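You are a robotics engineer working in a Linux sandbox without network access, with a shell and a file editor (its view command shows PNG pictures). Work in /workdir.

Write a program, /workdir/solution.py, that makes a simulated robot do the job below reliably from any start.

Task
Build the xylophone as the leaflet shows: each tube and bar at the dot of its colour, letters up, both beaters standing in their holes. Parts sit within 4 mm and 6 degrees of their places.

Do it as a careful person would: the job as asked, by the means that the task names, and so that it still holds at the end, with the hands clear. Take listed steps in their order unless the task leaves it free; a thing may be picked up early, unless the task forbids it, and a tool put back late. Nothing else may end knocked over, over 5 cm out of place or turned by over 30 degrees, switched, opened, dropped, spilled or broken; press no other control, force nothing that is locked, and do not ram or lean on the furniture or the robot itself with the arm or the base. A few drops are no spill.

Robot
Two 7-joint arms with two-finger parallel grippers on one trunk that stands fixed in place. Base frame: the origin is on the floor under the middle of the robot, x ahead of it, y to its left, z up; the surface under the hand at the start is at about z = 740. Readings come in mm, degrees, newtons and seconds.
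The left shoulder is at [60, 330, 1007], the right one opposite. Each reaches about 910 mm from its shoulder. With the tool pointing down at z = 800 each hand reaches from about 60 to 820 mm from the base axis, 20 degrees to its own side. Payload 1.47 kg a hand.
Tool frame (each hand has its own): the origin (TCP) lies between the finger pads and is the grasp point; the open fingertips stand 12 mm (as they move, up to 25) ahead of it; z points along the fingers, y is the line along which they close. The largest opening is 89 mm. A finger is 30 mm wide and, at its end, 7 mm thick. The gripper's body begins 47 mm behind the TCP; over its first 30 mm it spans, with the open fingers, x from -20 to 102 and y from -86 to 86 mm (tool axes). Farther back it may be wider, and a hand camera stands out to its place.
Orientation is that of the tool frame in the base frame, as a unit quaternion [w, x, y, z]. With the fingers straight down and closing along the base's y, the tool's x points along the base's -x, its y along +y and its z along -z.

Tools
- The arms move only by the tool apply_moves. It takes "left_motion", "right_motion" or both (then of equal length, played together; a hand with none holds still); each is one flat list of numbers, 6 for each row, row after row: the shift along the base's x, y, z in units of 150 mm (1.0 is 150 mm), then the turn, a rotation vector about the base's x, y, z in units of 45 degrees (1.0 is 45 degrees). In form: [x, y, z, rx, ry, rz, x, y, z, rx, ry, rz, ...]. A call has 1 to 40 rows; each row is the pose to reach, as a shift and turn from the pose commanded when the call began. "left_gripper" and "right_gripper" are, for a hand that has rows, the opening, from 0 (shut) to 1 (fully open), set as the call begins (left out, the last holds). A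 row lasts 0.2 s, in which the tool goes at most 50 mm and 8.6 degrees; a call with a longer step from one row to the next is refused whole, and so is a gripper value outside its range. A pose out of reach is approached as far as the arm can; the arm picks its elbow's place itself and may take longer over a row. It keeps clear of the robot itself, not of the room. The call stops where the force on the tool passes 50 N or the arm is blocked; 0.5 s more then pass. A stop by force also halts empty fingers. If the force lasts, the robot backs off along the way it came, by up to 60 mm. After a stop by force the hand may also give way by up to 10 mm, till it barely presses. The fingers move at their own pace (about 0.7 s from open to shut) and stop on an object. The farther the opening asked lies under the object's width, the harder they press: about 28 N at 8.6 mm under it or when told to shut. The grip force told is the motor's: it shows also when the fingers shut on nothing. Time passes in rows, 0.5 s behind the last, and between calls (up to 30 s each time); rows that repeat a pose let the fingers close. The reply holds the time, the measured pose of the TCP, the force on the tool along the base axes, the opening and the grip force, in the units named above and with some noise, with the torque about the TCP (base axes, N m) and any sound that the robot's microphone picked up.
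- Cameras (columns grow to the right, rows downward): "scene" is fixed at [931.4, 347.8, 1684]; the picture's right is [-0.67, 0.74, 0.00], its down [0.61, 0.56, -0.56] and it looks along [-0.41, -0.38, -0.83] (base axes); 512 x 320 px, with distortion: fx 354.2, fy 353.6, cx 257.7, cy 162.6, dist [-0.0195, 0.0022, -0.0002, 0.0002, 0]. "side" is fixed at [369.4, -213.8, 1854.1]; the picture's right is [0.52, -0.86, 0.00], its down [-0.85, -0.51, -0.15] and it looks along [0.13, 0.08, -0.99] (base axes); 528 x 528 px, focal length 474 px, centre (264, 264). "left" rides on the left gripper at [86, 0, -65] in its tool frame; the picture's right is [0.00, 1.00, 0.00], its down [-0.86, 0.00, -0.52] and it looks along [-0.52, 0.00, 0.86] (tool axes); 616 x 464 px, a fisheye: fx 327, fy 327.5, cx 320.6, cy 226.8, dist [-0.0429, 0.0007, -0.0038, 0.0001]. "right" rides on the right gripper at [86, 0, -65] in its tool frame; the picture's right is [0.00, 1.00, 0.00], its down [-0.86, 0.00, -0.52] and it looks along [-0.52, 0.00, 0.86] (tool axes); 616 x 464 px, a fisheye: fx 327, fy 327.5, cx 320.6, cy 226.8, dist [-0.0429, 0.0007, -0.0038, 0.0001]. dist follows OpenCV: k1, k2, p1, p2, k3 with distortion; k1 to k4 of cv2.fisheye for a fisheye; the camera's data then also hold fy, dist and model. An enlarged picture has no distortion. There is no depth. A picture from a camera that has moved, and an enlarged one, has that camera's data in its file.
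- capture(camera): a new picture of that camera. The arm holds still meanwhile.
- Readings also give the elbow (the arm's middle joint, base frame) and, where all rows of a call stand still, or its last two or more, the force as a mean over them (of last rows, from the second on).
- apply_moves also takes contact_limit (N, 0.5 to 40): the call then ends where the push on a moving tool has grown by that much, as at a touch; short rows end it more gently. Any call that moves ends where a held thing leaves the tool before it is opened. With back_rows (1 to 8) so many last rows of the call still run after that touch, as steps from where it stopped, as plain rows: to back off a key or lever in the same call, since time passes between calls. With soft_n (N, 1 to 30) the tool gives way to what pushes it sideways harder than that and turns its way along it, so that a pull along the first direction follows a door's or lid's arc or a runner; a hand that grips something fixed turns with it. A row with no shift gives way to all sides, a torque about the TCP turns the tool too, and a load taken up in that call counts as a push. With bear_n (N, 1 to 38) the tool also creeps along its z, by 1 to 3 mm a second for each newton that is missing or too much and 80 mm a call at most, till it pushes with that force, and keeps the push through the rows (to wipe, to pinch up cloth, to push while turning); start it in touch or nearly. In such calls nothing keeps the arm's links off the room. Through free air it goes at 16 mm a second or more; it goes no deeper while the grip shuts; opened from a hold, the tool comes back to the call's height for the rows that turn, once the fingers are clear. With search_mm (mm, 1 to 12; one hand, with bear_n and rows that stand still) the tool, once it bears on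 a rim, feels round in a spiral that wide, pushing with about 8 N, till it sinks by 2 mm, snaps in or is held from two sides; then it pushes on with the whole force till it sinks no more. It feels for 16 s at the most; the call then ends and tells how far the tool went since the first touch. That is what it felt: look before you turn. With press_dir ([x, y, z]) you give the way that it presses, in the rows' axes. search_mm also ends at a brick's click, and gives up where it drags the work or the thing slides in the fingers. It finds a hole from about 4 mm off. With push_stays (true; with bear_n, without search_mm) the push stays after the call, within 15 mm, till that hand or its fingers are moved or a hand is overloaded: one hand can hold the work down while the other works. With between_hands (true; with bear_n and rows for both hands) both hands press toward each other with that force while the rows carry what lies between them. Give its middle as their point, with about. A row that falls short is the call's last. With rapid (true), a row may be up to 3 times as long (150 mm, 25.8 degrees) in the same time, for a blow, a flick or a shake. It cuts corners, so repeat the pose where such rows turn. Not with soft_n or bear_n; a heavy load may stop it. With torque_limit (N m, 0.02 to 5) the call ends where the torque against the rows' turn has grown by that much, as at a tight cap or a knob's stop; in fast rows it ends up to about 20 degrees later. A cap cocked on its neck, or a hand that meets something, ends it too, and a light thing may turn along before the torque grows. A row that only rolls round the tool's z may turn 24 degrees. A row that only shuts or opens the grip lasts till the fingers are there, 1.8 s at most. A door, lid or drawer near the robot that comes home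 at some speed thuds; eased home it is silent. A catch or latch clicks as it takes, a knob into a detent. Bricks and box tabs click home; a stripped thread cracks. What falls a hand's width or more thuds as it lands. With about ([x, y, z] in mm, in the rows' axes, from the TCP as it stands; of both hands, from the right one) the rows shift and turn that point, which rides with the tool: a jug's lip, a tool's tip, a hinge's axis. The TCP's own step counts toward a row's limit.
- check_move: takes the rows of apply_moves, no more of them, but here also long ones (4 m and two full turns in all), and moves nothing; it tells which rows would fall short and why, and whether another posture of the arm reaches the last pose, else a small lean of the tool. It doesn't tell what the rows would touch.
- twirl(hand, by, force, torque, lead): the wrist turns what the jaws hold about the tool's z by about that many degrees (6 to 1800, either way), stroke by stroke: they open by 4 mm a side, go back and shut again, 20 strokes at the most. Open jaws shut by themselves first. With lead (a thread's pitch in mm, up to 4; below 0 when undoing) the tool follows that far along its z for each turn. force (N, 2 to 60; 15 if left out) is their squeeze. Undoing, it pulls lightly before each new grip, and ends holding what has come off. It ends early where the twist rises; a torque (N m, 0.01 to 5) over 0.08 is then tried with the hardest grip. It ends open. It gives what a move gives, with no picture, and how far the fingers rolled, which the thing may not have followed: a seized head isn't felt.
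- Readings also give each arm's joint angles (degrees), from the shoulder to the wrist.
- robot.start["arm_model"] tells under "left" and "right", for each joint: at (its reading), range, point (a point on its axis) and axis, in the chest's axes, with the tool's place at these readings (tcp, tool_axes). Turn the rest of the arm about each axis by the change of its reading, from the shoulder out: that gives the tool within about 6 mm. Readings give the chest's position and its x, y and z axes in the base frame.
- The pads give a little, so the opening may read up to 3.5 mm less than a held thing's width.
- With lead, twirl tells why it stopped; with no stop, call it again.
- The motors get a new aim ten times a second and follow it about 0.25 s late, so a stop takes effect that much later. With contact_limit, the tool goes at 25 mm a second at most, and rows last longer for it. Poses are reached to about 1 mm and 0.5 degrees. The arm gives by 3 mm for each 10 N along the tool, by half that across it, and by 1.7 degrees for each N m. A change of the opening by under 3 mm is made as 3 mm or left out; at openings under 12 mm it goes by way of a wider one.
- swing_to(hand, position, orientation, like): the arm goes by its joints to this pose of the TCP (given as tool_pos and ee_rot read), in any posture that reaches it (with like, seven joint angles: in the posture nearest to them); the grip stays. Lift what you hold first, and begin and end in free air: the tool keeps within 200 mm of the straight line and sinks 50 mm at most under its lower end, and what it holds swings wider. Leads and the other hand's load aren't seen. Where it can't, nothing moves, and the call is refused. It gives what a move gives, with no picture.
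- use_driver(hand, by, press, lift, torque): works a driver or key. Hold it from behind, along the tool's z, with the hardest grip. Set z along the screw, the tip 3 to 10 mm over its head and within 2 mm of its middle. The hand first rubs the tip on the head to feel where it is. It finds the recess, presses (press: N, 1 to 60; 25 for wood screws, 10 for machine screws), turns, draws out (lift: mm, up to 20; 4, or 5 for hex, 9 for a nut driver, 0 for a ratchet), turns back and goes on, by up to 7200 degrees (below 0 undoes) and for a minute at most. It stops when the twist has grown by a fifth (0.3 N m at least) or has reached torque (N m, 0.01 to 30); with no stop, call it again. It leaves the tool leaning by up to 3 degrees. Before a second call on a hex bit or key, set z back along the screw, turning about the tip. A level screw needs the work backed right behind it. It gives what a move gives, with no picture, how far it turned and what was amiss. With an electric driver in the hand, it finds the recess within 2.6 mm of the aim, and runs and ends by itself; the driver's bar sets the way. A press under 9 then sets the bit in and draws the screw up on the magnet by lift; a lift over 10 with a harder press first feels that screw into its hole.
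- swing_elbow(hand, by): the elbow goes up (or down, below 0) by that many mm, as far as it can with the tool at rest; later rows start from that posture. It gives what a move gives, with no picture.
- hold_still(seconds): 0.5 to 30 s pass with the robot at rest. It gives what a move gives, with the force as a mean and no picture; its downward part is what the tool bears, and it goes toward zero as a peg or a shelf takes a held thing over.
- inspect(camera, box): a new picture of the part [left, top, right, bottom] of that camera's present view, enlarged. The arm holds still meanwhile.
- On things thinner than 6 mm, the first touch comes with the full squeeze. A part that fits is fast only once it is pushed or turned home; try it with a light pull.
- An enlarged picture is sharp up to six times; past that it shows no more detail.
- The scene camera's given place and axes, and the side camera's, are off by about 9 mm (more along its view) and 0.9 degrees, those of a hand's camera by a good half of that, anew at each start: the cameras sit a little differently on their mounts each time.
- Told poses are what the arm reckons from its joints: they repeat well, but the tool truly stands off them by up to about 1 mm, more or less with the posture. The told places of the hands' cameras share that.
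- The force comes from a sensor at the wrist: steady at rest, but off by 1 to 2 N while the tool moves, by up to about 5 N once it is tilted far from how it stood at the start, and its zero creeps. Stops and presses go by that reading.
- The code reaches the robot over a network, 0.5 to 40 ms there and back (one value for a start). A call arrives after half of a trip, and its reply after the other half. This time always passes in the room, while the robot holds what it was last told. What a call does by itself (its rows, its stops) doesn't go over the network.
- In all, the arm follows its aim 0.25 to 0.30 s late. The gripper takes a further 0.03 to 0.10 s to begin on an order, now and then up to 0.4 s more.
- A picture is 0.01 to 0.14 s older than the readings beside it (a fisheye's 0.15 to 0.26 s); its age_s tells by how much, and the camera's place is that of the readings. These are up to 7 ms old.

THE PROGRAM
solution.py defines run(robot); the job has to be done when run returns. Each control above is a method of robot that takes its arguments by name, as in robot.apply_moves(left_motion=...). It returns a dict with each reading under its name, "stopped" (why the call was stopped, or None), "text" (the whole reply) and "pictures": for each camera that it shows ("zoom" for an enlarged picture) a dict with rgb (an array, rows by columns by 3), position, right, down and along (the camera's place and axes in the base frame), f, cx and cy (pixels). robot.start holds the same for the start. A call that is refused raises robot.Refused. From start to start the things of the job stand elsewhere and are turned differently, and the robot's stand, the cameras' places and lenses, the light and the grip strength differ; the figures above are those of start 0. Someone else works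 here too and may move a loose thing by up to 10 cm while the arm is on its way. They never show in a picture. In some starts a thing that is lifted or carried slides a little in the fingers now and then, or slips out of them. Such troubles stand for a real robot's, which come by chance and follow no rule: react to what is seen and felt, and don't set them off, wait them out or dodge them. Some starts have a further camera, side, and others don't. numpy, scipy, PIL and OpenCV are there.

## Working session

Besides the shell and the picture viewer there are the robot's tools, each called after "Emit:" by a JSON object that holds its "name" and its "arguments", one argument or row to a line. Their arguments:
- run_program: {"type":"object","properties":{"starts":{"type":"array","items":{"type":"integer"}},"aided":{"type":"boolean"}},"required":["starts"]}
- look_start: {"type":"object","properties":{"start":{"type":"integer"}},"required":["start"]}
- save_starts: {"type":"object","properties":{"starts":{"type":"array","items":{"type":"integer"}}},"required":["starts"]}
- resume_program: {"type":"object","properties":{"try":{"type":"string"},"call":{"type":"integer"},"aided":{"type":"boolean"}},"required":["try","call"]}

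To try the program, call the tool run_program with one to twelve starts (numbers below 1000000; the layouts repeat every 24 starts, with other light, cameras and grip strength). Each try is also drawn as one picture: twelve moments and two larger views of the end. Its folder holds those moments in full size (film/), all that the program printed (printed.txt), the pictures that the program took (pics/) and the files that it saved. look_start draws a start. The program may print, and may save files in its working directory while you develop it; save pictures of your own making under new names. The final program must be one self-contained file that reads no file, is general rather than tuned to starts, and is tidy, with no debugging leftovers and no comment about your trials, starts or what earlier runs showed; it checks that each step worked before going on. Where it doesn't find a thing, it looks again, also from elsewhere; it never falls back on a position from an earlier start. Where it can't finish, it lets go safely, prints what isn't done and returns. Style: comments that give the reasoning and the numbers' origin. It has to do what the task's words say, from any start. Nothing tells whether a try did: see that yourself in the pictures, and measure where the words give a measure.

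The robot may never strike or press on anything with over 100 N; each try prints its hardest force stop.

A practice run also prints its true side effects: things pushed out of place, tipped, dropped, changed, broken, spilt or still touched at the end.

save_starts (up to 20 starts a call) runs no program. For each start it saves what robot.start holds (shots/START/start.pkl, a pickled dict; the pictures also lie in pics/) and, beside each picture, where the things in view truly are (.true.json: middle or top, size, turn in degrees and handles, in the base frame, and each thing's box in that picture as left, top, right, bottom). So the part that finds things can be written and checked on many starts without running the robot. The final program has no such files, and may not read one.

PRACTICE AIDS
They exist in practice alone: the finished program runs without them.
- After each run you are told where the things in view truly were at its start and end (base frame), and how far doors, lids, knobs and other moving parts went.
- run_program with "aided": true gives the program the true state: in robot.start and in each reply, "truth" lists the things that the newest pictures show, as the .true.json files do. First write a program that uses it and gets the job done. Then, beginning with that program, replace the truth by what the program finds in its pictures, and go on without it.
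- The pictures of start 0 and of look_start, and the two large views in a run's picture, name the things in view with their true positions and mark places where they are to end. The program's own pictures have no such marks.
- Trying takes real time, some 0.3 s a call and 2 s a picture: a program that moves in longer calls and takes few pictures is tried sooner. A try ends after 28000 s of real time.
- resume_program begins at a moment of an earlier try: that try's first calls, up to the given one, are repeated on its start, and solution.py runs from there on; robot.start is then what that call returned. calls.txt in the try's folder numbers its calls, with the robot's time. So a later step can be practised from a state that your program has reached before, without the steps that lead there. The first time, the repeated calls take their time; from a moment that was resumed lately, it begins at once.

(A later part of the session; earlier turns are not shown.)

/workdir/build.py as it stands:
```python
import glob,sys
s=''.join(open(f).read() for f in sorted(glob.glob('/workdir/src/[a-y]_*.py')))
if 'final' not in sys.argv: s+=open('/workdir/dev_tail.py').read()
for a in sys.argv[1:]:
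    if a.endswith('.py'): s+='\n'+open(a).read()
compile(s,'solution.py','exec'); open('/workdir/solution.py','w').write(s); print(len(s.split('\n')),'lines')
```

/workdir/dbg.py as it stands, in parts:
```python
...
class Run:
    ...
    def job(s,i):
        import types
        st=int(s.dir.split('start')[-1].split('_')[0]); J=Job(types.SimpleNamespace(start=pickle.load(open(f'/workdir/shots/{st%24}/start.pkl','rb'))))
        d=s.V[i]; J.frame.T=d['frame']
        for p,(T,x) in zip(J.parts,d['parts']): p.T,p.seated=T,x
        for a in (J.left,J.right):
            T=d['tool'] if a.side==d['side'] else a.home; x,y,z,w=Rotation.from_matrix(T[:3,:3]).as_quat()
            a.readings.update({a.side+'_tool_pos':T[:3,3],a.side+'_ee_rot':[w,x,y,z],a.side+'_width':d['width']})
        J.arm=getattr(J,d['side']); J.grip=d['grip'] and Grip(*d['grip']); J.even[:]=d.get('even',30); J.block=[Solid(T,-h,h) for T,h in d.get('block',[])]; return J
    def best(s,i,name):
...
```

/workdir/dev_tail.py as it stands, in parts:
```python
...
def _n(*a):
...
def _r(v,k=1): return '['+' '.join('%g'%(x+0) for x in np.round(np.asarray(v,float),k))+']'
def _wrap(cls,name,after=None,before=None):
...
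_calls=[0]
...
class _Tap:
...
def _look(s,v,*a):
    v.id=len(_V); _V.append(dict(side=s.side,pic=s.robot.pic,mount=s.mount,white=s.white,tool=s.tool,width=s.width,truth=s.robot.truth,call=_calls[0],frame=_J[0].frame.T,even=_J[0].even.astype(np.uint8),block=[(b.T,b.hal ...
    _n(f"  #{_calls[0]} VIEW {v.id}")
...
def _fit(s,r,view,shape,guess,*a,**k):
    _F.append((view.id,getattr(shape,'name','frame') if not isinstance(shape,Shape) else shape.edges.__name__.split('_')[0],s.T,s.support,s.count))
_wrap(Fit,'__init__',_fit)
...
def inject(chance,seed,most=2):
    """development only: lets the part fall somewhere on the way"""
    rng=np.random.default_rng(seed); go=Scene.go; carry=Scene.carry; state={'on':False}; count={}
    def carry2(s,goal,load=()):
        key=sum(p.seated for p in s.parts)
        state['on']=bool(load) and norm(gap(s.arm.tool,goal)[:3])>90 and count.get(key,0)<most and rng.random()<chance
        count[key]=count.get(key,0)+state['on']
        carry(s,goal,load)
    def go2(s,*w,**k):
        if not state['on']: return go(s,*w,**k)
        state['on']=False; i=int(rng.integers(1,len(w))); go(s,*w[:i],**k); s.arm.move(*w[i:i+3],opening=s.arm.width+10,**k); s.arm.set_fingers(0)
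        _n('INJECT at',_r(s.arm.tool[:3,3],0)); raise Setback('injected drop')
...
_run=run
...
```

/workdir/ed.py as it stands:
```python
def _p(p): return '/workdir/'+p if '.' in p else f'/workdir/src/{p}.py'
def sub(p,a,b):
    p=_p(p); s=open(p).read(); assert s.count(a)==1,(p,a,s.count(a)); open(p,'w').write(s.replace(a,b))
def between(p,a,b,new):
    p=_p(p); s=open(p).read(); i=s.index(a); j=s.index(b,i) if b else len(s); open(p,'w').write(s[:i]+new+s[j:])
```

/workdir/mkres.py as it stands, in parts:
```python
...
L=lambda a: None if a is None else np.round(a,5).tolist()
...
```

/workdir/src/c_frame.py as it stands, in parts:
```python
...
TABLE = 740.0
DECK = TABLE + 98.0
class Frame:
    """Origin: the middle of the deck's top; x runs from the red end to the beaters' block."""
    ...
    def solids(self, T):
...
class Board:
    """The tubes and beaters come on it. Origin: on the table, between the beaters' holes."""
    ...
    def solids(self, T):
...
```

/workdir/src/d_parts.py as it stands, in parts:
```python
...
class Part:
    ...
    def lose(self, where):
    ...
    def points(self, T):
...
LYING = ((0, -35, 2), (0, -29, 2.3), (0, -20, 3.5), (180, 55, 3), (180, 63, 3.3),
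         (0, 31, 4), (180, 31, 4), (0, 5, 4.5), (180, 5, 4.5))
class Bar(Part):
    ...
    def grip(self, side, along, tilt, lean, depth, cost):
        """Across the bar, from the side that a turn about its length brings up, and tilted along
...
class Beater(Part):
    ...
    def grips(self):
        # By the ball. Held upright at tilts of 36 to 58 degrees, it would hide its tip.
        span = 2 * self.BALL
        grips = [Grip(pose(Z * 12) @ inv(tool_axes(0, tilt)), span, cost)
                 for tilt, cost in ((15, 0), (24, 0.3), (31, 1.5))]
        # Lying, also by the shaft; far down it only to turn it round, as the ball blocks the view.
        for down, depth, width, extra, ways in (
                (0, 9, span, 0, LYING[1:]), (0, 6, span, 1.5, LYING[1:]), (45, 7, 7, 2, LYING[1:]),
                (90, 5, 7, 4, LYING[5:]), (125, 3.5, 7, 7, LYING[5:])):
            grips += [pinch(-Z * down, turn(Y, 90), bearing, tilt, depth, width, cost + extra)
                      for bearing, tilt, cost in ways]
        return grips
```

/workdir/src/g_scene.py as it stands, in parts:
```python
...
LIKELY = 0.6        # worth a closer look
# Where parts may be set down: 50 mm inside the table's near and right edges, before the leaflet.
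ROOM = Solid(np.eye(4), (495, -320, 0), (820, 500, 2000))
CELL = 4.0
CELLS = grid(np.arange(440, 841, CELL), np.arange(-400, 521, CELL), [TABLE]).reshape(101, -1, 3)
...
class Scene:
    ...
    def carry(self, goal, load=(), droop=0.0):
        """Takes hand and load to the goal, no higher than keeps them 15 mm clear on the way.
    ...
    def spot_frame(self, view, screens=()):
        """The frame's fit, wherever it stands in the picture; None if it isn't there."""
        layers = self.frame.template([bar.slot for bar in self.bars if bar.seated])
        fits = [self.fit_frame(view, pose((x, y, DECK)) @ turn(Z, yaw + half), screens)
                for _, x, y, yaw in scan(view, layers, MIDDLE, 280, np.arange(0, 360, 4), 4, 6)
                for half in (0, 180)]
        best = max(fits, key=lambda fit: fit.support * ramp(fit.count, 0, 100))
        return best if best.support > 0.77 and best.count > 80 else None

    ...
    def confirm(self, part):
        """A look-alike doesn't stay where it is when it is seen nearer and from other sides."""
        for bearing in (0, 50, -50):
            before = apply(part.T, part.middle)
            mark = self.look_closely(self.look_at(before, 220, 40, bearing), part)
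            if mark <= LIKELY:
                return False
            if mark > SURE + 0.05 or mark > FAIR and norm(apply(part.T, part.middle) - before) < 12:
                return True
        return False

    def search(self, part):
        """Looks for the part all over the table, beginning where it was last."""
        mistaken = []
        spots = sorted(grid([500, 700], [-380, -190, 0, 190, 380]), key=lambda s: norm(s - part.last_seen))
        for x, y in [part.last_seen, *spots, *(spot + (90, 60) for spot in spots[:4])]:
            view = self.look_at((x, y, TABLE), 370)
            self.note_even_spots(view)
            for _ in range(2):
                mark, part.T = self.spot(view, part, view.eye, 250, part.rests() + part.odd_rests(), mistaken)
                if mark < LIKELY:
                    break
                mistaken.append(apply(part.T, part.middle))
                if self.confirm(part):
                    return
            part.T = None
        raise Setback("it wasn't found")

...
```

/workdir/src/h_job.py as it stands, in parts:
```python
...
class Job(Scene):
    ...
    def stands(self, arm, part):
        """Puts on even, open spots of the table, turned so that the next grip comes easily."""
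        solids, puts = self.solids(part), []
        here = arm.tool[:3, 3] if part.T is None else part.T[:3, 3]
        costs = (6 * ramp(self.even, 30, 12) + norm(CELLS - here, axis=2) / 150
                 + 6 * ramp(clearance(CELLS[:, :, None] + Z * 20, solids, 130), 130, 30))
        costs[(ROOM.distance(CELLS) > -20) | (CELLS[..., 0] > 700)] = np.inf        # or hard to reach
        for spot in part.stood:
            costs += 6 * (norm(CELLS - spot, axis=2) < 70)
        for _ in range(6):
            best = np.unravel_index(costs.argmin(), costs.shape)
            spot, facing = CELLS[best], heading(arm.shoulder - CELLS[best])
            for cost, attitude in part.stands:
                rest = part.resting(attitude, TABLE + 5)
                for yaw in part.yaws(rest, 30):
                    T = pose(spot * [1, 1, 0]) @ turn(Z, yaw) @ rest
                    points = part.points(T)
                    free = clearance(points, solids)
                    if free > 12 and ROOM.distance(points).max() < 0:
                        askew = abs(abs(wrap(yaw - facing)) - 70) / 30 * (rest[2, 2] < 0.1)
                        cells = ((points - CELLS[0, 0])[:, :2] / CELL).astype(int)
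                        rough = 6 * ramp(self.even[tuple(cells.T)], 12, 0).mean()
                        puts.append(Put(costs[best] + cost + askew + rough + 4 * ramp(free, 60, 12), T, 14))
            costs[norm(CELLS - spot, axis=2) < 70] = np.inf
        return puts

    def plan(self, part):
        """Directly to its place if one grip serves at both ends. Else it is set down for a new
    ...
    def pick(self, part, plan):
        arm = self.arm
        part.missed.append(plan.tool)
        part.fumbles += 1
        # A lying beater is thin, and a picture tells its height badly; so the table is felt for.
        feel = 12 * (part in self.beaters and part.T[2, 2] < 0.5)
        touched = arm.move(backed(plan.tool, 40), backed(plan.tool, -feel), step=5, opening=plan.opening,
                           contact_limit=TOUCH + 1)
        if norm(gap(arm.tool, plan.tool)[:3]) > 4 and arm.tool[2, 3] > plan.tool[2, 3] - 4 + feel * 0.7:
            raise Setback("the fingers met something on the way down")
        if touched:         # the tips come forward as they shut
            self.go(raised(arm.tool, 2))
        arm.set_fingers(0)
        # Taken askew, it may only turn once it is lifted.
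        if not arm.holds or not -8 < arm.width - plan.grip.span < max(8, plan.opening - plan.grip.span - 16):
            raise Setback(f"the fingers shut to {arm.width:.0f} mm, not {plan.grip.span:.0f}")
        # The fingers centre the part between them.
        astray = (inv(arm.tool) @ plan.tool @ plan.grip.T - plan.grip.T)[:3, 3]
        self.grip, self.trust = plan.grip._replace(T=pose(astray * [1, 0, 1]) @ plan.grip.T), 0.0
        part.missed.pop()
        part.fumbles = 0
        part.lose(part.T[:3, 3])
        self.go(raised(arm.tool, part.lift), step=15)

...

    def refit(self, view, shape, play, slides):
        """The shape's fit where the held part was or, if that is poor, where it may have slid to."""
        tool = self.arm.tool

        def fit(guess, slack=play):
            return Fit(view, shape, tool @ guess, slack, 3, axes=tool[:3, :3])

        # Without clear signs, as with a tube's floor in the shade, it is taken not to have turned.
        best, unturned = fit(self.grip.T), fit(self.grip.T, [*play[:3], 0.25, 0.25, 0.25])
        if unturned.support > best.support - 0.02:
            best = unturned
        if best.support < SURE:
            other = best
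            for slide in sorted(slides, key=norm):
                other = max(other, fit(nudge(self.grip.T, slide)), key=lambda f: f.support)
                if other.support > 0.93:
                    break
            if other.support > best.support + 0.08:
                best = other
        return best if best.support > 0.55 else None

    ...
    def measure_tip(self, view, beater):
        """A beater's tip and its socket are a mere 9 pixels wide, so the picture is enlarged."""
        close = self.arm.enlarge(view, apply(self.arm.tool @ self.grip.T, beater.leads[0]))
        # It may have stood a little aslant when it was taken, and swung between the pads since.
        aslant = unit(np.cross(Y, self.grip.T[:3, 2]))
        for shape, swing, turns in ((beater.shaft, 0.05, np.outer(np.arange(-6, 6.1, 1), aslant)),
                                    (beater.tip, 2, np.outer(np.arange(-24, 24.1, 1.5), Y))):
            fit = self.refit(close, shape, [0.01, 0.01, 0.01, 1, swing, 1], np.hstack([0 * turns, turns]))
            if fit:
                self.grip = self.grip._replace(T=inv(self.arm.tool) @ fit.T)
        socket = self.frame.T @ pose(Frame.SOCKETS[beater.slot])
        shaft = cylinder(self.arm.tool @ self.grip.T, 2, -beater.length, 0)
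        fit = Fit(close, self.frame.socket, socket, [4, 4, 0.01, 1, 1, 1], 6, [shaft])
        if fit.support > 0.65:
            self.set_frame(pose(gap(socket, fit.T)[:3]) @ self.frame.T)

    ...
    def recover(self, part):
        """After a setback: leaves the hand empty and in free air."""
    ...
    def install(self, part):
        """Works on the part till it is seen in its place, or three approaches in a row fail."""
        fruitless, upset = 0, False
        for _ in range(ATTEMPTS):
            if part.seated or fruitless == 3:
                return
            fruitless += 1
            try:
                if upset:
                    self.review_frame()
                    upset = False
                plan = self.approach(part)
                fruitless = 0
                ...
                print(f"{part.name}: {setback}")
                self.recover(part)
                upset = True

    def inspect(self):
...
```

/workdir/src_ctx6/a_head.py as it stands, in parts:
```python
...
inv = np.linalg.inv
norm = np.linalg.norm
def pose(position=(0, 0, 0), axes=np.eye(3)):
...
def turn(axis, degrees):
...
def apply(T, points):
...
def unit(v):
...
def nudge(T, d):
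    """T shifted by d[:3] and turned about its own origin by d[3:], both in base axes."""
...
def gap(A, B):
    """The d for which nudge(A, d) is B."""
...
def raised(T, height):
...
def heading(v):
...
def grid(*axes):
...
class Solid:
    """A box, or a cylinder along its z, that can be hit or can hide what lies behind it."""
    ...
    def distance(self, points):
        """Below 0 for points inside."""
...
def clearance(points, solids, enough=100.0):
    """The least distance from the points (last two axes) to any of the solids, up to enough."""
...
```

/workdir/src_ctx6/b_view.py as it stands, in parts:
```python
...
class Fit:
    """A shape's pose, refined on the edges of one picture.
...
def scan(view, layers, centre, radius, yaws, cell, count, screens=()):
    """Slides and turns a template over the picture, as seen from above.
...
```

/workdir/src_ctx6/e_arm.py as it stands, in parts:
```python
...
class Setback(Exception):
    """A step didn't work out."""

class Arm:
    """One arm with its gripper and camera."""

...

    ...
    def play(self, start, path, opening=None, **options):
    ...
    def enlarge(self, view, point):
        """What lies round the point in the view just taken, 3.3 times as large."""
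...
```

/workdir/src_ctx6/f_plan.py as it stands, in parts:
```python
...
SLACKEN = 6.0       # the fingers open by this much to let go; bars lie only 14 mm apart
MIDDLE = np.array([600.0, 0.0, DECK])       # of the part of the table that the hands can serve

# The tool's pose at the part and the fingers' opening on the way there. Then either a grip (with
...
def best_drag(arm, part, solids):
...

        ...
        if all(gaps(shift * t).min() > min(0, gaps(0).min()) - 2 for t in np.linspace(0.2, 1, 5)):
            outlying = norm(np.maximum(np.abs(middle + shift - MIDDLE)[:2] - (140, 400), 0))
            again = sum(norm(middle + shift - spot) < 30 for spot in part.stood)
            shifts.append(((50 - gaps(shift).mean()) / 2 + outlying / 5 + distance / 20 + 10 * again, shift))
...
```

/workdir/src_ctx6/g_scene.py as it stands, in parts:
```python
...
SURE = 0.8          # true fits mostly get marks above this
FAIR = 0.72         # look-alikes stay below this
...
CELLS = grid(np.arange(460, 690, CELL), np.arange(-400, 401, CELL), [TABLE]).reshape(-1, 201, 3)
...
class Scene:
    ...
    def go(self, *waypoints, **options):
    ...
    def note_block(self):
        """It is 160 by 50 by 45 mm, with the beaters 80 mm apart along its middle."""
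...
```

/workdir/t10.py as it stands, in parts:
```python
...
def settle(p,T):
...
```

```bash
cd /workdir && export OMP_NUM_THREADS=1 && cat > e1.py <<'EOF'
from ed import *
sub('h_job','''        if norm(gap(arm.tool, plan.tool)[:3]) > 4 and arm.tool[2, 3] > plan.tool[2, 3] - 4 + feel * 0.7:
''','''        off = gap(plan.tool, arm.tool)[:3]
        if off[2] > 4 or norm(off) > 4 + feel:
''')
between('h_job','''    def refit(self''','''        socket = self.frame.T @ pose(Frame.SOCKETS''','''    def refit(self, view, shape, play, pivot, slides):
        """The shape's fit where the held part was or, if that is poor, where it may have slid to.

        The slides are shifts, and turns about the pivot, in the tool's axes.
        """
        tool = self.arm.tool

        def fit(guess, slack=play):
            return Fit(view, shape, tool @ guess, slack, 3, axes=tool[:3, :3])

        # Without clear signs, as with a tube's floor in the shade, it is taken not to have turned.
        best, unturned = fit(self.grip.T), fit(self.grip.T, [*play[:3], 0.25, 0.25, 0.25])
        if unturned.support > best.support - 0.02:
            best = unturned
        if best.support < SURE:
            other = best
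            for slide in sorted(slides, key=norm):
                slid = fit(nudge(pose(pivot), slide) @ pose(-pivot) @ self.grip.T)
                other = max(other, slid, key=lambda f: f.support)
                if other.support > 0.93:
                    break
            if other.support > best.support + 0.08:
                best = other
        return best if best.support > 0.55 else None

    def measure_grip(self, view, part):
        """Where the part is in the fingers now. It can only slide and turn between the pads."""
        shape, turns = (part.ball, [0]) if part in self.beaters else (part, np.arange(-30, 31, 5))
        slides = [*grid(np.arange(-12, 13, 6), [0], [-5, 0, 5, 10], [0], turns, [0]),
                  *grid([-6, 0, 6], [0], [0, 6], [0], np.arange(-90, 91, 5), [0])]
        fit = self.refit(view, shape, part.play, Z * 17, slides)
        if fit is None:
            raise Setback("it isn't seen well in the fingers")
        # A small change that is seen less clearly comes from edges behind the part.
        held = inv(self.arm.tool) @ fit.T
        if fit.support > self.trust - 0.03 or norm(gap(self.grip.T, held)) > 2.5:
            self.grip, self.trust = self.grip._replace(T=held), fit.support

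    def measure_tip(self, view, beater):
        """A beater's tip and its socket are a mere 9 pixels wide, so the picture is enlarged."""
        close = self.arm.enlarge(view, apply(self.arm.tool @ self.grip.T, beater.leads[0]))
        # It may have stood a little aslant when it was taken, and swung between the pads since.
        aslant = unit(np.cross(Y, self.grip.T[:3, 2]))
        for shape, swing, turns in ((beater.shaft, 0.05, np.outer(np.arange(-6, 6.1, 1), aslant)),
                                    (beater.tip, 2, np.outer(np.arange(-24, 24.1, 1.5), Y))):
            fit = self.refit(close, shape, [0.01, 0.01, 0.01, 1, swing, 1], self.grip.T[:3, 3],
                             np.hstack([0 * turns, turns]))
            if fit:
                self.grip = self.grip._replace(T=inv(self.arm.tool) @ fit.T)
''')
sub('g_scene','''            if mark > SURE + 0.05 or mark > FAIR and norm(apply(part.T, part.middle) - before) < 12:
''','''            steady = norm(apply(part.T, part.middle) - before) < 12
            if part.seated or mark > (FAIR if steady else SURE + 0.05):
''')
sub('g_scene','''        mistaken = []
        spots = sorted(grid([500, 700], [-380, -190, 0, 190, 380]), key=lambda s: norm(s - part.last_seen))
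        for x, y in [part.last_seen, *spots, *(spot + (90, 60) for spot in spots[:4])]:
''','''        first, mistaken = part.last_seen, []
        spots = sorted(grid([500, 700], [-380, -190, 0, 190, 380]), key=lambda spot: norm(spot - first))
        for x, y in [first, *spots, *(spot + (90, 60) for spot in spots[:4])]:
''')
sub('g_scene','''            part.T = None
        raise Setback("it wasn't found")''','''            part.lose(first)
        raise Lost("it wasn't found")''')
sub('g_scene','''# Where parts may be set down: 50 mm inside the table's near and right edges, before the leaflet.
ROOM = Solid(np.eye(4), (495, -320, 0), (820, 500, 2000))
''','')
sub('f_plan','''MIDDLE = np.array([600.0, 0.0, DECK])       # of the part of the table that the hands can serve
''','''# Where parts may be left: 50 mm inside the table's near and right edges, and before the leaflet.
ROOM = Solid(np.eye(4), (495, -320, 0), (820, 500, 2000))
HANDY = 700.0       # beyond this x, the hands reach only some of the grips
''')
sub('f_plan','''            outlying = norm(np.maximum(np.abs(middle + shift - MIDDLE)[:2] - (140, 400), 0))
''','''            outlying = max(0, ROOM.distance(middle + shift) + 20, (middle + shift)[0] - HANDY - 40)
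''')
sub('h_job','''| (CELLS[..., 0] > 700)] = np.inf        # or hard to reach''','''| (CELLS[..., 0] > HANDY)] = np.inf''')
sub('g_scene','scan(view, layers, MIDDLE, 280,','scan(view, layers, (600, 0), 280,')
sub('e_arm','''class Arm:''','''class Lost(Setback):
    """A part is nowhere to be seen."""


class Arm:''')
sub('h_job','''                self.recover(part)
                upset = True
''','''                if isinstance(setback, Lost):
                    return
                self.recover(part)
                upset = True
''')
EOF
python3 e1.py; grep -n MIDDLE src/*.py; sed -i "s/J.even\[:\]=d.get('even',30);/J.even[:]=d['even'] if d.get('even',np.zeros(1)).shape==J.even.shape else 30; J.board=[Solid(T,-h,h) for T,h in d.get('board',[])];/" dbg.py; sed -i "s/block=\[(b.T,b.half) for b in _J\[0\].block\],/block=[(b.T,b.half) for b in _J[0].block],board=[(b.T,b.half) for b in _J[0].board],/; s/getattr(shape,'name','frame') if/getattr(shape,'name',type(shape).__name__.lower()) if/" dev_tail.py; cat >> dev_tail.py <<'EOF'
_wrap(Scene,'note_board',lambda s,r:_n('BOARD',s.block and (_r(s.block[0].T[:2,3]),round(heading(s.block[0].T[:3,0]),1),round(_F[-1][3],2),_F[-1][4])))
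EOF
cat mkres.py; cat t5.py; cat t10.py
```

```text
# mkres.py run view -> res.py with restore(robot); prints the call to resume at
import sys,pickle,glob,numpy as np
d=sorted(glob.glob(f'/workdir/runs/{sys.argv[1]}*'))[0]; V,F=pickle.load(open(d+'/log.pkl','rb')); i=int(sys.argv[2]); v=V[i]
st=int(d.split('start')[-1].split('_')[0]); S=pickle.load(open(f'/workdir/shots/{st%24}/start.pkl','rb'))
L=lambda a: None if a is None else np.round(a,5).tolist()
cams={s:[(L(x['mount']),L(x['white'])) for x in V if x['side']==s][-1] for s in ('left','right') if any(x['side']==s for x in V)}
extra={k:S[k] for k in ('chest position','chest axes','arm_model')}
open('/workdir/res.py','w').write(f'''
def restore(robot):
    robot.start={{**{extra!r},**robot.start}}
    job=Job(robot)
    for s,(m,w) in {cams!r}.items(): getattr(job,s).mount,getattr(job,s).white=np.array(m),np.array(w)
    job.frame.T=np.array({L(v['frame'])})
    for p,(T,s) in zip(job.parts,{[(L(T),s) for T,s in v['parts']]!r}): p.T,p.seated=(None if T is None else np.array(T)),s
    g={v['grip'] and (L(v['grip'][0]),float(v['grip'][1]),0)!r}
    job.grip=g and Grip(np.array(g[0]),*g[1:]); job.arm=job.{v['side']}; job.even[:]={'np.frombuffer(__import__("zlib").decompress(%r),np.uint8).reshape(job.even.shape)'%__import__('zlib').compress(v['even'].tobytes()) if 'even' in v else 30}
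    job.block=[Solid(np.array(T),-np.array(h),h) for T,h in {[(L(T),L(h)) for T,h in v.get('block',[])]}]
    _calls[0]={v['call']}
    return job
''')
print('resume at',v['call'])
from lib import *
import sys
import kin
class FakeRobot:
    def __init__(s,st): s.start=st
def setup(s):
    st=load(s); J=Job(FakeRobot(st)); t=truth(s); f=t['xylophone frame']; J.frame.T=pose((*f['centre'][:2],DECK))@turn(Z,f['yaw'])
    for p in J.tubes:
        q=t.get(p.stuff+' resonator'); p.T=pose((*q['centre'][:2],q['foot_top_z'][1])) if q else None
    for p in J.bars:
        q=t.get(p.stuff+' bar')
        if q:
            R=turn(Z,q['yaw'])
            if q['tilt']>10: R=turn(Y,q['tilt'])@R
            p.T=pose(q['centre'])@R@pose(Z*7)
    for p,q in zip(J.beaters,[v for k,v in t.items() if 'beater' in k][:2]): p.T=pose((*q['centre'][:2],918))
    J.note_block(); J.even[:]=40
    for a in (J.left,J.right): a.readings[a.side+'_tool_pos']=a.home[:3,3]; a.readings[a.side+'_ee_rot']=kin.R2q(a.home[:3,:3])
    return J
def show(J,p):
    try: pl=J.plan(p)
    except Setback: return 'NONE'
    T=pl.tool
    return f"{'S' if pl.stands else '' if pl.grip else 'DRAG'}{pl.cost:.1f}{pl.arm.side[0]}:t{np.degrees(np.arctan2(T[2,0],-T[2,2])):.0f}"+(f"l{np.degrees(np.arcsin(T[2,1])):.0f}" if abs(T[2,1])>.05 else '')
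if __name__=='__main__':
  fall='fall' in sys.argv; rng=np.random.default_rng(0)
  for s in [int(a) for a in sys.argv[1:] if a!='fall']:
    J=setup(s); out=[]; t0=time.time()
    for p in J.parts:
        if p.T is None: out.append('?'); continue
        if fall:
            T0=p.T
            while True:
                xy=T0[:3,3]+(J.frame.T[:3,3]-T0[:3,3])*rng.uniform(0,1)+rng.normal(0,50,3)
                A=p.attitudes[1] if p not in J.bars else [np.eye(4),np.eye(4),turn(Y,90),turn(Y,180)][rng.integers(4)]
                p.T=pose((*xy[:2],0))@turn(Z,rng.uniform(0,360))@p.resting(A,TABLE)
                if clearance(p.points(p.T),J.solids(p))>0 and xy[0]>400: break
            out.append(show(J,p)+f"({clearance(p.points(p.T),J.solids(p)):.0f})")
        else: out.append(show(J,p))
        p.T=J.frame.T@p.place; p.seated=True
    print(s,' '.join(out),round(time.time()-t0,1),flush=True)
# kinematic multi-step test: random falls, hugging walls half of the time
from t5 import *
import collections
def plot(J,p,txt):
    im=np.full((300,500,3),40,np.uint8)
    def px(P): return np.stack([250-P[:,1]*.5,(900-P[:,0])*.5],1).astype(int)
    for s in J.solids(p): cv2.polylines(im,[cv2.convexHull(px(s.surface(10)))],True,(200,200,200))
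    for s in p.solids(p.T): cv2.polylines(im,[cv2.convexHull(px(s.surface(10)))],True,(255,80,0))
    cv2.putText(im,txt,(4,14),0,.45,(255,255,0)); return im
def settle(p,T):
    c=apply(T,p.middle)
    if isinstance(p,Bar):
        A=np.eye(4) if T[2,2]>0 else turn(Y,180); yaw=heading(T[:3,1])-90
    else:
        A=np.eye(4) if T[2,2]>.95 else p.attitudes[1]; yaw=heading(T[:3,2])
    return pose((*c[:2],0))@turn(Z,yaw)@p.resting(A,TABLE)
def case(seed,kinds):
    rng=np.random.default_rng(seed)
    s=int(rng.integers(24)); J=setup(s); k={'t':rng.integers(0,6),'b':rng.integers(6,12),'m':rng.integers(12,14)}[kinds[rng.integers(len(kinds))]]
    for p in J.parts[:k]: p.T=J.frame.T@p.place; p.seated=True
    p=J.parts[k]; T0=p.T
    if T0 is None: return None
    hug=rng.random()<.5
    A=(p.attitudes[1] if rng.random()<.9 or k>11 else p.attitudes[2]) if p not in J.bars else [np.eye(4),np.eye(4),turn(Y,90),turn(Y,180)][rng.integers(4)]
    for _ in range(5000):
        xy=T0[:3,3]+(J.frame.T[:3,3]-T0[:3,3])*rng.uniform(0,1)+rng.normal(0,50,3)
        p.T=pose((*xy[:2],0))@turn(Z,rng.uniform(0,360))@p.resting(A,TABLE)
        P=p.points(p.T)
        if clearance(P,J.solids(p))>0 and P[:,0].min()>380 and P[:,0].max()<830 and (not hug or np.mean(np.sort(J.solids()[0].distance(P))[:len(P)//3])<14): return s,J,p
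if __name__=='__main__':
  ims=[]; res=[]; t0=time.time(); seed=int(sys.argv[1])
  while time.time()-t0<float(sys.argv[3]) and len(ims)<9:
    seed+=1; c=case(seed,sys.argv[2])
    if not c: continue
    s,J,p=c; seq=''; t1=time.time()
    for _ in range(7):
        try: pl=J.plan(p)
        except Setback: seq+='!'; break
        if pl.grip and not pl.stands: seq+='P'; break
        if pl.grip:
            seq+='S'; T0=p.T; p.T=None; arm=pl.arm; arm.readings[arm.side+'_tool_pos']=pl.tool[:3,3]; arm.readings[arm.side+'_ee_rot']=kin.R2q(pl.tool[:3,:3])
            put=best_put(arm,pl.tool,p,pl.grip,pl.stands,J.obstacles(p)); p.T=settle(p,put.goal) if put else T0; p.stood.append(apply(p.T,p.middle)); seq+='' if put else '?'
        else: seq+='D'; p.stood.append(apply(p.T,p.middle)); p.T=pose(pl.drag)@p.T
    res.append(seq)
    if seq[-1]!='P' or len(seq)>4: ims.append(plot(J,p,f'{seed} {p.name} {seq} z{p.T[2,2]:.1f}')); print(seed,p.name,seq,round(time.time()-t1),flush=True)
  print(collections.Counter(res))
  if ims: sheet(ims,3,'a'+sys.argv[2])
```

```bash
cd /workdir && export OMP_NUM_THREADS=1 && python3 - <<'EOF'
from ed import *
sub('t5.py','J.note_block(); ','''a,b=sorted((p.T[:2,3] for p in J.beaters),key=lambda q:-q[1]); J.block,J.board=([x] for x in Board().solids(pose((*(a+b)/2,TABLE))@turn(Z,heading(b-a)+90)))
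    ''')
sub('mkres.py',"    _calls[0]=","    job.board=[Solid(np.array(T),-np.array(h),h) for T,h in {[(L(T),L(h)) for T,h in v.get('board',[])]}]\n    _calls[0]=")
sub('dev_tail.py','def carry2(s,goal,load=()):','def carry2(s,goal,load=(),*a):')
sub('dev_tail.py','        carry(s,goal,load)\n','        carry(s,goal,load,*a)\n')
sub('dev_tail.py',"i=int(rng.integers(1,len(w))); go(s,*w[:i],**k)","i=int(rng.integers(1,max(2,len(w)*0.6))); go(s,*w[:i],**k)")
sub('dev_tail.py',"rng.random()<chance","rng.random()<(chance if key<12 else 2*chance)")
EOF
(python3 t5.py 0 1 10 14 > o1.txt & python3 t5.py 18 23 11 20 > o2.txt; wait); cat o1.txt o2.txt; (python3 t10.py 0 m 100 > o1.txt & python3 t10.py 100 tb 100 > o2.txt; wait); cat o1.txt o2.txt
```

```text
0 3.3l:t33 2.5l:t33 2.4l:t33 2.7l:t33 2.8l:t33 3.3l:t33 4.8r:t31 5.3r:t31 4.3r:t16 4.5r:t31l6 3.7r:t16 3.8r:t31 0.3l:t15 0.2l:t15 5.3
1 2.7l:t33 2.6l:t33 2.5l:t33 2.5l:t33 2.7l:t33 3.3l:t33 2.6r:t31 6.3r:t26 4.2r:t31 4.9r:t16 4.6r:t31 6.6r:t31l6 0.6l:t24 2.1l:t24 6.1
10 2.5l:t33 2.3l:t33 2.4l:t33 2.7l:t33 2.4l:t33 2.7l:t33 2.5r:t31 23.3r:t33l-8 4.6r:t16 4.4r:t16 4.0r:t16 3.9r:t16 3.5l:t61 1.6l:t24 4.9
14 2.9l:t41 2.6l:t33 2.5l:t10 2.8l:t10 3.2l:t33 3.7l:t33 2.1r:t31 8.9r:t44 3.6r:t31 3.6r:t31 3.3r:t31 5.5r:t44 3.3l:t61 3.5l:t61 5.0
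18 2.5l:t33 2.4l:t33 2.6l:t33 2.6l:t33 2.6l:t33 3.0l:t33 2.4r:t31 6.7r:t31 4.5r:t31 4.4r:t16 3.9r:t16 3.9r:t16 1.2l:t24 0.5l:t15 4.4
23 3.6l:t41 2.4l:t33 2.6l:t33 2.7l:t33 2.6l:t33 4.1l:t24 10.7r:t44l16 10.2r:t31l11 4.1r:t31 3.7r:t31 3.3r:t31 4.4r:t31l6 0.2l:t15 0.3l:t15 7.6
11 2.5l:t33 2.6l:t33 2.3l:t33 2.7l:t33 2.8l:t33 3.6l:t33 2.2r:t31 6.3r:t31 3.8r:t31 4.3r:t31 7.2r:t31l6 12.6r:t31l16 1.4l:t24 3.4l:t61 8.1
20 2.5l:t33 3.1l:t33 3.1l:t33 3.2l:t33 3.4l:t33 3.7l:t24 3.1r:t0 8.8r:t0l11 4.8r:t16 4.4r:t16 3.9r:t16 4.4r:t16 0.2l:t15 0.4l:t24 5.3
6 beater 1 DDDDDDD 11
106 purple tube DSDSDP 7
109 green tube SDSSSP 5Traceback (most recent call last):
  File "/workdir/t10.py", line 45, in <module>
    if seq[-1]!='P' or len(seq)>4: ims.append(plot(J,p,f'{seed} {p.name} {seq} z{p.T[2,2]:.1f}')); print(seed,p.name,seq,round(time.time()-t1),flush=True)
                                                                                 ~~~^^^^^
TypeError: 'NoneType' object is not subscriptable
Traceback (most recent call last):
  File "/workdir/t10.py", line 45, in <module>
    if seq[-1]!='P' or len(seq)>4: ims.append(plot(J,p,f'{seed} {p.name} {seq} z{p.T[2,2]:.1f}')); print(seed,p.name,seq,round(time.time()-t1),flush=True)
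                                                                                 ~~~^^^^^
TypeError: 'NoneType' object is not subscriptable
```

```bash
cd /workdir && export OMP_NUM_THREADS=1 && python3 - <<'EOF'
from ed import *
sub('t10.py',"""        P=p.points(p.T)
        if clearance(P,J.solids(p))>0 and P[:,0].min()>380 and P[:,0].max()<830 and (not hug or np.mean(np.sort(J.solids()[0].distance(P))[:len(P)//3])<14): return s,J,p""",
"""        p.T=onboard(J,p,p.T); P=p.points(p.T)
        if clearance(P,J.solids(p)+J.board)>-.1 and P[:,0].min()>430 and P[:,0].max()<830 and (not hug or np.mean(np.sort((J.solids()[0] if wall else J.board[0]).distance(P))[:len(P)//3])<14): return s,J,p""")
sub('t10.py',"hug=rng.random()<.5","hug=rng.random()<.5; wall=rng.random()<.5 or 5<k<12")
sub('t10.py',"def case(","""def onboard(J,p,T):
    return raised(T,15) if J.board[0].distance(np.r_[p.points(T).mean(0)[:2],745])<0 else T
def case(""")
sub('t10.py',"""        try: pl=J.plan(p)
        except Setback: seq+='!'; break""","""        keep=p.T
        try: pl=J.plan(p)
        except Setback: seq+='!'; p.T=keep; break""")
sub('t10.py',"p.T=settle(p,put.goal) if put else T0","p.T=onboard(J,p,settle(p,put.goal)) if put else T0")
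sub('t10.py',"for s in J.solids(p): cv2","for s in J.solids(p)+J.board: cv2")
EOF
(python3 t10.py 0 m 200 > o1.txt & python3 t10.py 100 tb 200 > o2.txt; wait); cat o1.txt o2.txt
```

```text
9 beater 1 DDDDDDD 9
39 beater 2 DDDDDDD 10
55 beater 2 DDDDDDD 9
57 beater 1 DDDDDDD 13
58 beater 2 DDDDP 7
59 beater 2 DDDDDDD 12
61 beater 2 DDDSP 6
67 beater 1 DDDDSP 9
81 beater 1 DDDDDDD 7
Counter({'P': 36, 'SP': 19, 'DSP': 10, 'DDDDDDD': 6, 'DDSP': 3, 'DP': 2, 'DDDP': 1, 'DDP': 1, 'DDDDP': 1, 'DDDSP': 1, 'DDDDSP': 1})
125 purple tube ! 2
Counter({'P': 15, 'SP': 6, 'DSP': 3, 'DP': 3, 'DSSP': 1, 'SSP': 1, '!': 1, 'DDP': 1})
```

```bash
cd /workdir && ls -la v/am.png v/atb.png
```

```text
-rw-r--r-- 1 agent agent 75482 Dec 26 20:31 v/am.png
-rw-r--r-- 1 agent agent  9424 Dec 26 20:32 v/atb.png
```

View /workdir/v/am.png

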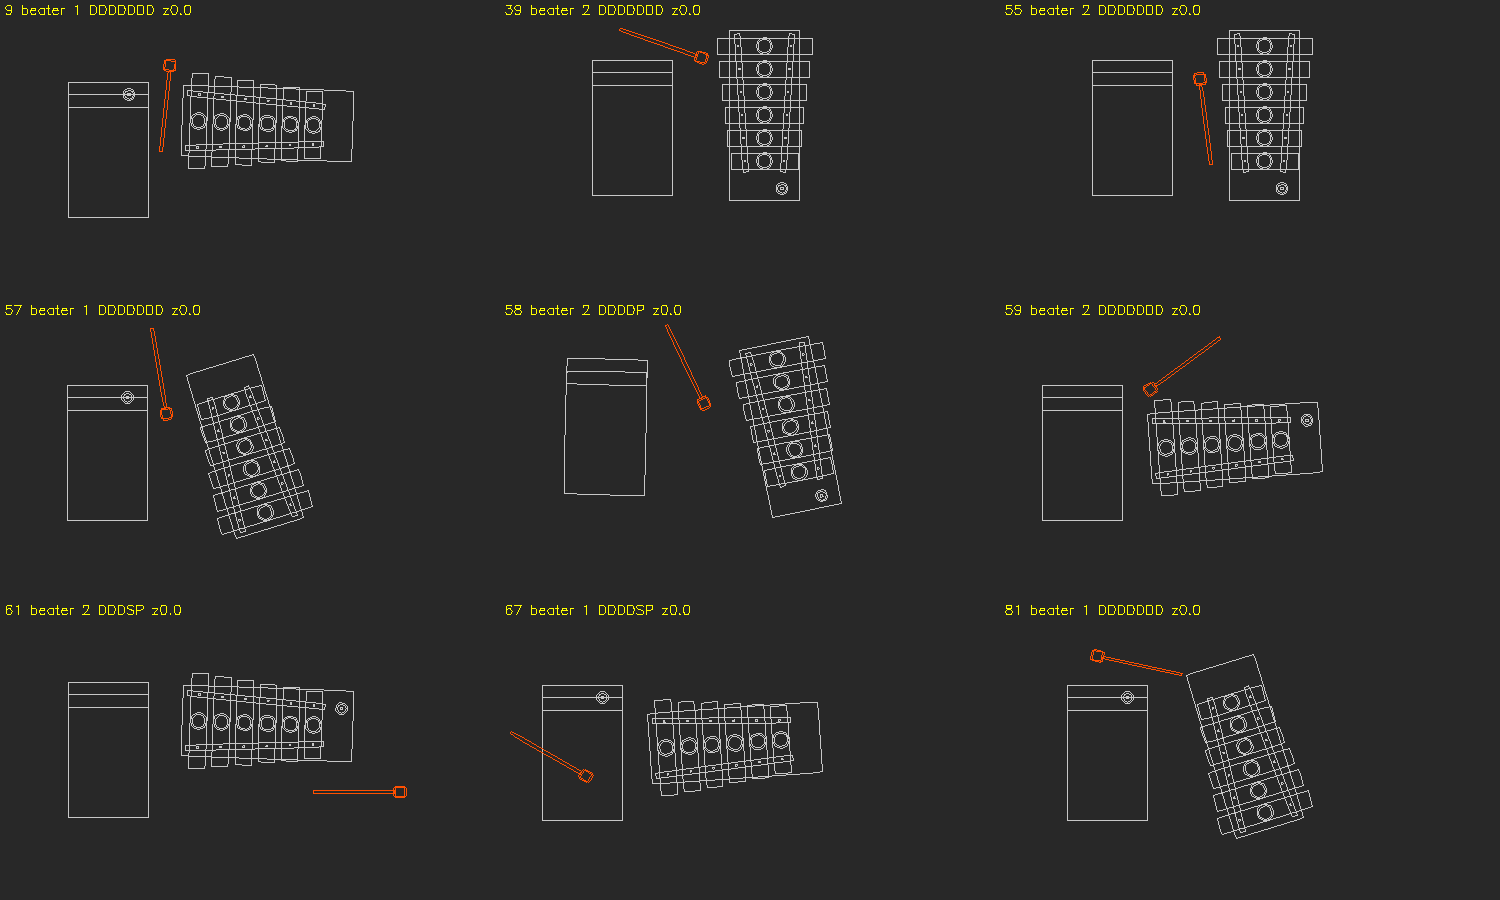

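```bash
cd /workdir && export OMP_NUM_THREADS=1 && python3 - <<'EOF'
from ed import *
sub('d_parts','''                (0, 9, span, 0, LYING[1:]), (0, 6, span, 1.5, LYING[1:]), (45, 7, 7, 2, LYING[1:]),
                (90, 5, 7, 4, LYING[5:]), (125, 3.5, 7, 7, LYING[5:])):
''','''                (0, 9, span, 0, LYING[1:]), (0, 6, span, 1.5, LYING[1:]), (0, 3, span, 6, LYING[1:]),
                (45, 7, 7, 2, LYING[1:]), (45, 2.5, 7, 5, LYING[1:]),
                (90, 5, 7, 4, LYING[5:]), (90, 2, 7, 7, LYING[5:]), (125, 3.5, 7, 7, LYING[5:])):
''')
EOF
(python3 t10.py 0 m 150 > o1.txt & python3 t10.py 50 m 150 > o2.txt; wait); cat o1.txt o2.txt; cat > x1.py <<'EOF'
def DEV(robot):
    inject(0.25, int(abs(robot.start['left_tool_pos'][0])*10), 1)
    _run(robot)
EOF
python3 build.py x1.py
```

```text
9 beater 1 DDDDDDD 11
59 beater 2 DDDDDDD 15
61 beater 2 DDDSP 7
67 beater 1 DDDDSP 11
89 beater 2 DDDDSP 8
92 beater 1 DDDSSP 8
Counter({'P': 50, 'SP': 22, 'DP': 11, 'DSP': 3, 'DDDDDDD': 2, 'DDDDSP': 2, 'DDDSP': 1, 'DDDSSP': 1})
59 beater 2 DDDDDDD 16
61 beater 2 DDDSP 8
67 beater 1 DDDDSP 12
89 beater 2 DDDDSP 8
92 beater 1 DDDSSP 9
97 beater 1 DDDDDDD 17
100 beater 2 ! 3
Counter({'P': 25, 'SP': 13, 'DP': 10, 'DSP': 2, 'DDDDDDD': 2, 'DDDDSP': 2, 'DDDSP': 1, 'DDDSSP': 1, 'DDSP': 1, '!': 1})
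2054 lines
```

Emit:
{"name": "run_program", "arguments": {
  "starts": [44,58,62,71],
  "aided": true
}}

```text
start 44: the program ran to its end; ended at 724 s after 391 calls; force stops 0; side effects: none; picture: runs/019_start44/film.png
truly, at the start (base frame, mm): xylophone frame middle [580.0, -123.0, 810.0], turned 81.0 degrees; red resonator middle [605.0, 279.0, 783.0], turned -24.0 degrees; red bar middle [631.0, -430.0, 760.0], turned 180.0 degrees; orange resonator middle [544.0, 146.0, 783.0], turned -91.0 degrees; orange bar middle [805.0, -430.0, 760.0], turned 180.0 degrees; yellow resonator middle [684.0, 143.0, 779.0], turned -91.0 degrees; yellow bar middle [515.0, -430.0, 760.0], turned 180.0 degrees; green resonator middle [616.0, 224.0, 774.0], turned -91.0 degrees; green bar middle [689.0, -430.0, 760.0], turned 180.0 degrees; blue resonator middle [546.0, 226.0, 771.0], turned -91.0 degrees; blue bar middle [573.0, -430.0, 760.0], turned 180.0 degrees; purple resonator middle [749.0, 46.0, 761.0], turned -44.0 degrees; purple bar middle [747.0, -430.0, 760.0], turned 180.0 degrees; xylophone beater middle [757.0, 223.0, 838.0], turned -91.0 degrees; xylophone beater middle [754.0, 142.0, 838.0], turned -91.0 degrees; recorder middle joint middle [517.0, 455.0, 760.0], turned -90.0 degrees
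truly, at the end (base frame, mm): xylophone frame middle [580.0, -123.0, 810.0], turned 81.0 degrees; red resonator middle [560.0, -260.0, 809.0], turned -45.0 degrees; red bar middle [560.0, -259.0, 865.0], turned -99.0 degrees; orange resonator middle [567.0, -215.0, 814.0], turned -83.0 degrees; orange bar middle [567.0, -214.0, 865.0], turned 82.0 degrees; yellow resonator middle [574.0, -169.0, 818.0], turned -98.0 degrees; yellow bar middle [574.0, -169.0, 865.0], turned -98.0 degrees; green resonator middle [581.0, -123.0, 823.0], turned -98.0 degrees; green bar middle [580.0, -123.0, 865.0], turned -98.0 degrees; blue resonator middle [586.0, -78.0, 826.0], turned -113.0 degrees; blue bar middle [588.0, -78.0, 865.0], turned -99.0 degrees; purple resonator middle [594.0, -33.0, 830.0], turned -51.0 degrees; purple bar middle [594.0, -32.0, 865.0], turned -98.0 degrees; xylophone beater middle [637.0, 16.0, 883.0], turned -100.0 degrees; xylophone beater middle [568.0, 27.0, 882.0], turned -100.0 degrees; recorder middle joint middle [517.0, 455.0, 760.0], turned -90.0 degrees
blue bar: injected drop
The xylophone is built.

start 58: the program ran to its end; ended at 5472 s after 2183 calls; force stops 0; side effects: none; picture: runs/019_start58/film.png
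truly, at the start (base frame, mm): xylophone frame middle [653.0, -35.0, 810.0], turned -92.0 degrees; red resonator middle [639.0, 320.0, 788.0], turned -88.0 degrees; red bar middle [581.0, -330.0, 760.0], turned 180.0 degrees; orange resonator middle [486.0, 146.0, 778.0], turned -64.0 degrees; orange bar middle [790.0, -363.0, 753.0], turned -5.0 degrees; yellow resonator middle [641.0, 240.0, 779.0], turned -88.0 degrees; yellow bar middle [465.0, -330.0, 760.0], turned 180.0 degrees; green resonator middle [569.0, 318.0, 774.0], turned -88.0 degrees; green bar middle [639.0, -330.0, 760.0], turned 180.0 degrees; blue resonator middle [587.0, 376.0, 766.0], turned -8.0 degrees; blue bar middle [523.0, -330.0, 760.0], turned 180.0 degrees; purple resonator middle [571.0, 238.0, 766.0], turned -88.0 degrees; purple bar middle [697.0, -330.0, 760.0], turned 180.0 degrees; xylophone beater middle [711.0, 324.0, 838.0], turned -88.0 degrees; xylophone beater middle [711.0, 242.0, 838.0], turned -88.0 degrees
truly, at the end (base frame, mm): xylophone frame middle [653.0, -34.0, 810.0], turned -92.0 degrees; red resonator middle [658.0, 103.0, 809.0], turned -105.0 degrees; red bar middle [658.0, 104.0, 865.0], turned 88.0 degrees; orange resonator middle [656.0, 57.0, 814.0], turned -5.0 degrees; orange bar middle [655.0, 57.0, 865.0], turned -92.0 degrees; yellow resonator middle [654.0, 12.0, 818.0], turned -108.0 degrees; yellow bar middle [655.0, 11.0, 865.0], turned -92.0 degrees; green resonator middle [653.0, -35.0, 823.0], turned 135.0 degrees; green bar middle [653.0, -36.0, 865.0], turned -92.0 degrees; blue resonator middle [651.0, -81.0, 826.0], turned -28.0 degrees; blue bar middle [652.0, -81.0, 865.0], turned -93.0 degrees; purple resonator middle [649.0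, -126.0, 830.0], turned -165.0 degrees; purple bar middle [650.0, -126.0, 865.0], turned -93.0 degrees; xylophone beater middle [755.0, 211.0, 748.0], turned 140.0 degrees; xylophone beater middle [684.0, -185.0, 883.0], turned -107.0 degrees; recorder foot joint middle [529.0, 480.0, 762.0], turned -90.0 degrees
orange tube: injected drop
purple tube: injected drop
orange bar: the fingers shut to 0 mm, not 34
orange bar: it isn't seen well in the fingers
beater 1: injected drop
beater 1: it can't be put there as it is held
beater 1: it isn't seen in its place
beater 2: injected drop
beater 2: it couldn't be seen clearly
beater 2: it couldn't be seen clearly
beater 2: the fingertips didn't meet it
beater 2: the fingertips didn't meet it
beater 2: it couldn't be seen clearly
beater 2: it couldn't be seen clearly
beater 2: it couldn't be seen clearly
beater 2: the fingertips didn't meet it
beater 2: the fingertips didn't meet it
beater 2: the fingertips didn't meet it
beater 2: it couldn't be seen clearly
beater 2: the fingertips didn't meet it
beater 2: the fingertips didn't meet it
beater 2: it couldn't be seen clearly
beater 2: it couldn't be seen clearly
beater 2: it couldn't be seen clearly
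Not in place: beater 2

start 62: the program ran to its end; ended at 2144 s after 692 calls; force stops 0; side effects: none; picture: runs/019_start62/film.png
truly, at the start (base frame, mm): xylophone frame middle [660.0, 38.0, 810.0], turned -7.0 degrees; red resonator middle [734.0, 480.0, 783.0], turned 96.0 degrees; red bar middle [631.0, -230.0, 760.0], turned 180.0 degrees; orange resonator middle [684.0, 344.0, 783.0], turned -165.0 degrees; orange bar middle [814.0, -158.0, 756.0], turned -174.0 degrees; yellow resonator middle [691.0, 222.0, 774.0], turned -75.0 degrees; yellow bar middle [515.0, -230.0, 760.0], turned 180.0 degrees; green resonator middle [615.0, 425.0, 774.0], turned -90.0 degrees; green bar middle [689.0, -230.0, 760.0], turned 180.0 degrees; blue resonator middle [495.0, 453.0, 766.0], turned 130.0 degrees; blue bar middle [573.0, -230.0, 760.0], turned 180.0 degrees; purple resonator middle [564.0, 230.0, 761.0], turned -21.0 degrees; purple bar middle [747.0, -230.0, 760.0], turned 180.0 degrees; xylophone beater middle [757.0, 427.0, 838.0], turned -90.0 degrees; xylophone beater middle [755.0, 345.0, 837.0], turned -90.0 degrees; bar board middle [660.0, -230.0, 746.0], turned -90.0 degrees
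truly, at the end (base frame, mm): xylophone frame middle [660.0, 38.0, 810.0], turned -7.0 degrees; red resonator middle [523.0, 54.0, 809.0], turned 84.0 degrees; red bar middle [522.0, 54.0, 865.0], turned 173.0 degrees; orange resonator middle [567.0, 49.0, 814.0], turned -143.0 degrees; orange bar middle [568.0, 49.0, 865.0], turned 173.0 degrees; yellow resonator middle [613.0, 44.0, 818.0], turned -81.0 degrees; yellow bar middle [614.0, 44.0, 865.0], turned 173.0 degrees; green resonator middle [659.0, 38.0, 823.0], turned -157.0 degrees; green bar middle [659.0, 38.0, 865.0], turned 174.0 degrees; blue resonator middle [705.0, 32.0, 826.0], turned -141.0 degrees; blue bar middle [705.0, 33.0, 865.0], turned 173.0 degrees; purple resonator middle [750.0, 27.0, 830.0], turned -3.0 degrees; purple bar middle [751.0, 27.0, 865.0], turned 172.0 degrees; xylophone beater middle [801.0, -14.0, 882.0], turned -127.0 degrees; xylophone beater middle [810.0, 55.0, 882.0], turned -112.0 degrees; recorder foot joint middle [580.0, 580.0, 762.0], turned -90.0 degrees
orange tube: injected drop
orange tube: no hand has room and reach to take it
orange tube: it wasn't found
blue tube: injected drop
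purple tube: the left arm was stopped: stopped in row 4 (left hand): the held thing left the tool
blue bar: injected drop
The xylophone is built.

start 71: the program ran to its end; ended at 949 s after 561 calls; force stops 0; side effects: none; picture: runs/019_start71/film.png
truly, at the start (base frame, mm): xylophone frame middle [670.0, -29.0, 810.0], turned -180.0 degrees; red resonator middle [685.0, 275.0, 788.0], turned -90.0 degrees; red bar middle [638.0, -357.0, 760.0], turned 176.0 degrees; orange resonator middle [599.0, 117.0, 778.0], turned -122.0 degrees; orange bar middle [829.0, -303.0, 757.0], turned 5.0 degrees; yellow resonator middle [535.0, 91.0, 774.0], turned -158.0 degrees; yellow bar middle [523.0, -350.0, 760.0], turned 176.0 degrees; green resonator middle [515.0, 329.0, 769.0], turned -49.0 degrees; green bar middle [696.0, -361.0, 760.0], turned 176.0 degrees; blue resonator middle [639.0, 331.0, 766.0], turned -79.0 degrees; blue bar middle [581.0, -354.0, 760.0], turned 176.0 degrees; purple resonator middle [732.0, 98.0, 761.0], turned -30.0 degrees; purple bar middle [754.0, -364.0, 760.0], turned 176.0 degrees; xylophone beater middle [755.0, 275.0, 838.0], turned -90.0 degrees; xylophone beater middle [755.0, 195.0, 837.0], turned -90.0 degrees; recorder middle joint middle [517.0, 505.0, 760.0], turned -90.0 degrees
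truly, at the end (base frame, mm): xylophone frame middle [670.0, -29.0, 810.0], turned -180.0 degrees; red resonator middle [808.0, -29.0, 809.0], turned -66.0 degrees; red bar middle [807.0, -28.0, 865.0], turned -180.0 degrees; orange resonator middle [762.0, -29.0, 814.0], turned -75.0 degrees; orange bar middle [762.0, -28.0, 865.0], turned 0.0 degrees; yellow resonator middle [716.0, -30.0, 818.0], turned -146.0 degrees; yellow bar middle [716.0, -29.0, 865.0], turned -180.0 degrees; green resonator middle [670.0, -30.0, 823.0], turned -71.0 degrees; green bar middle [671.0, -29.0, 865.0], turned 180.0 degrees; blue resonator middle [624.0, -30.0, 826.0], turned -63.0 degrees; blue bar middle [625.0, -30.0, 865.0], turned -179.0 degrees; purple resonator middle [577.0, -29.0, 830.0], turned -73.0 degrees; purple bar middle [577.0, -29.0, 865.0], turned -180.0 degrees; xylophone beater middle [521.0, -64.0, 883.0], turned -105.0 degrees; xylophone beater middle [525.0, 6.0, 883.0], turned -86.0 degrees; recorder middle joint middle [517.0, 505.0, 760.0], turned -90.0 degrees
red tube: it isn't seen in its place
orange tube: injected drop
orange tube: it isn't seen in its place
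green tube: the left arm was stopped: stopped in row 4 (left hand): the held thing left the tool
green tube: injected drop
blue tube: injected drop
blue tube: the fingers shut to 0 mm, not 33
orange bar: the fingers met something on the way down
purple bar: injected drop
beater 2: injected drop
The xylophone is built.
```

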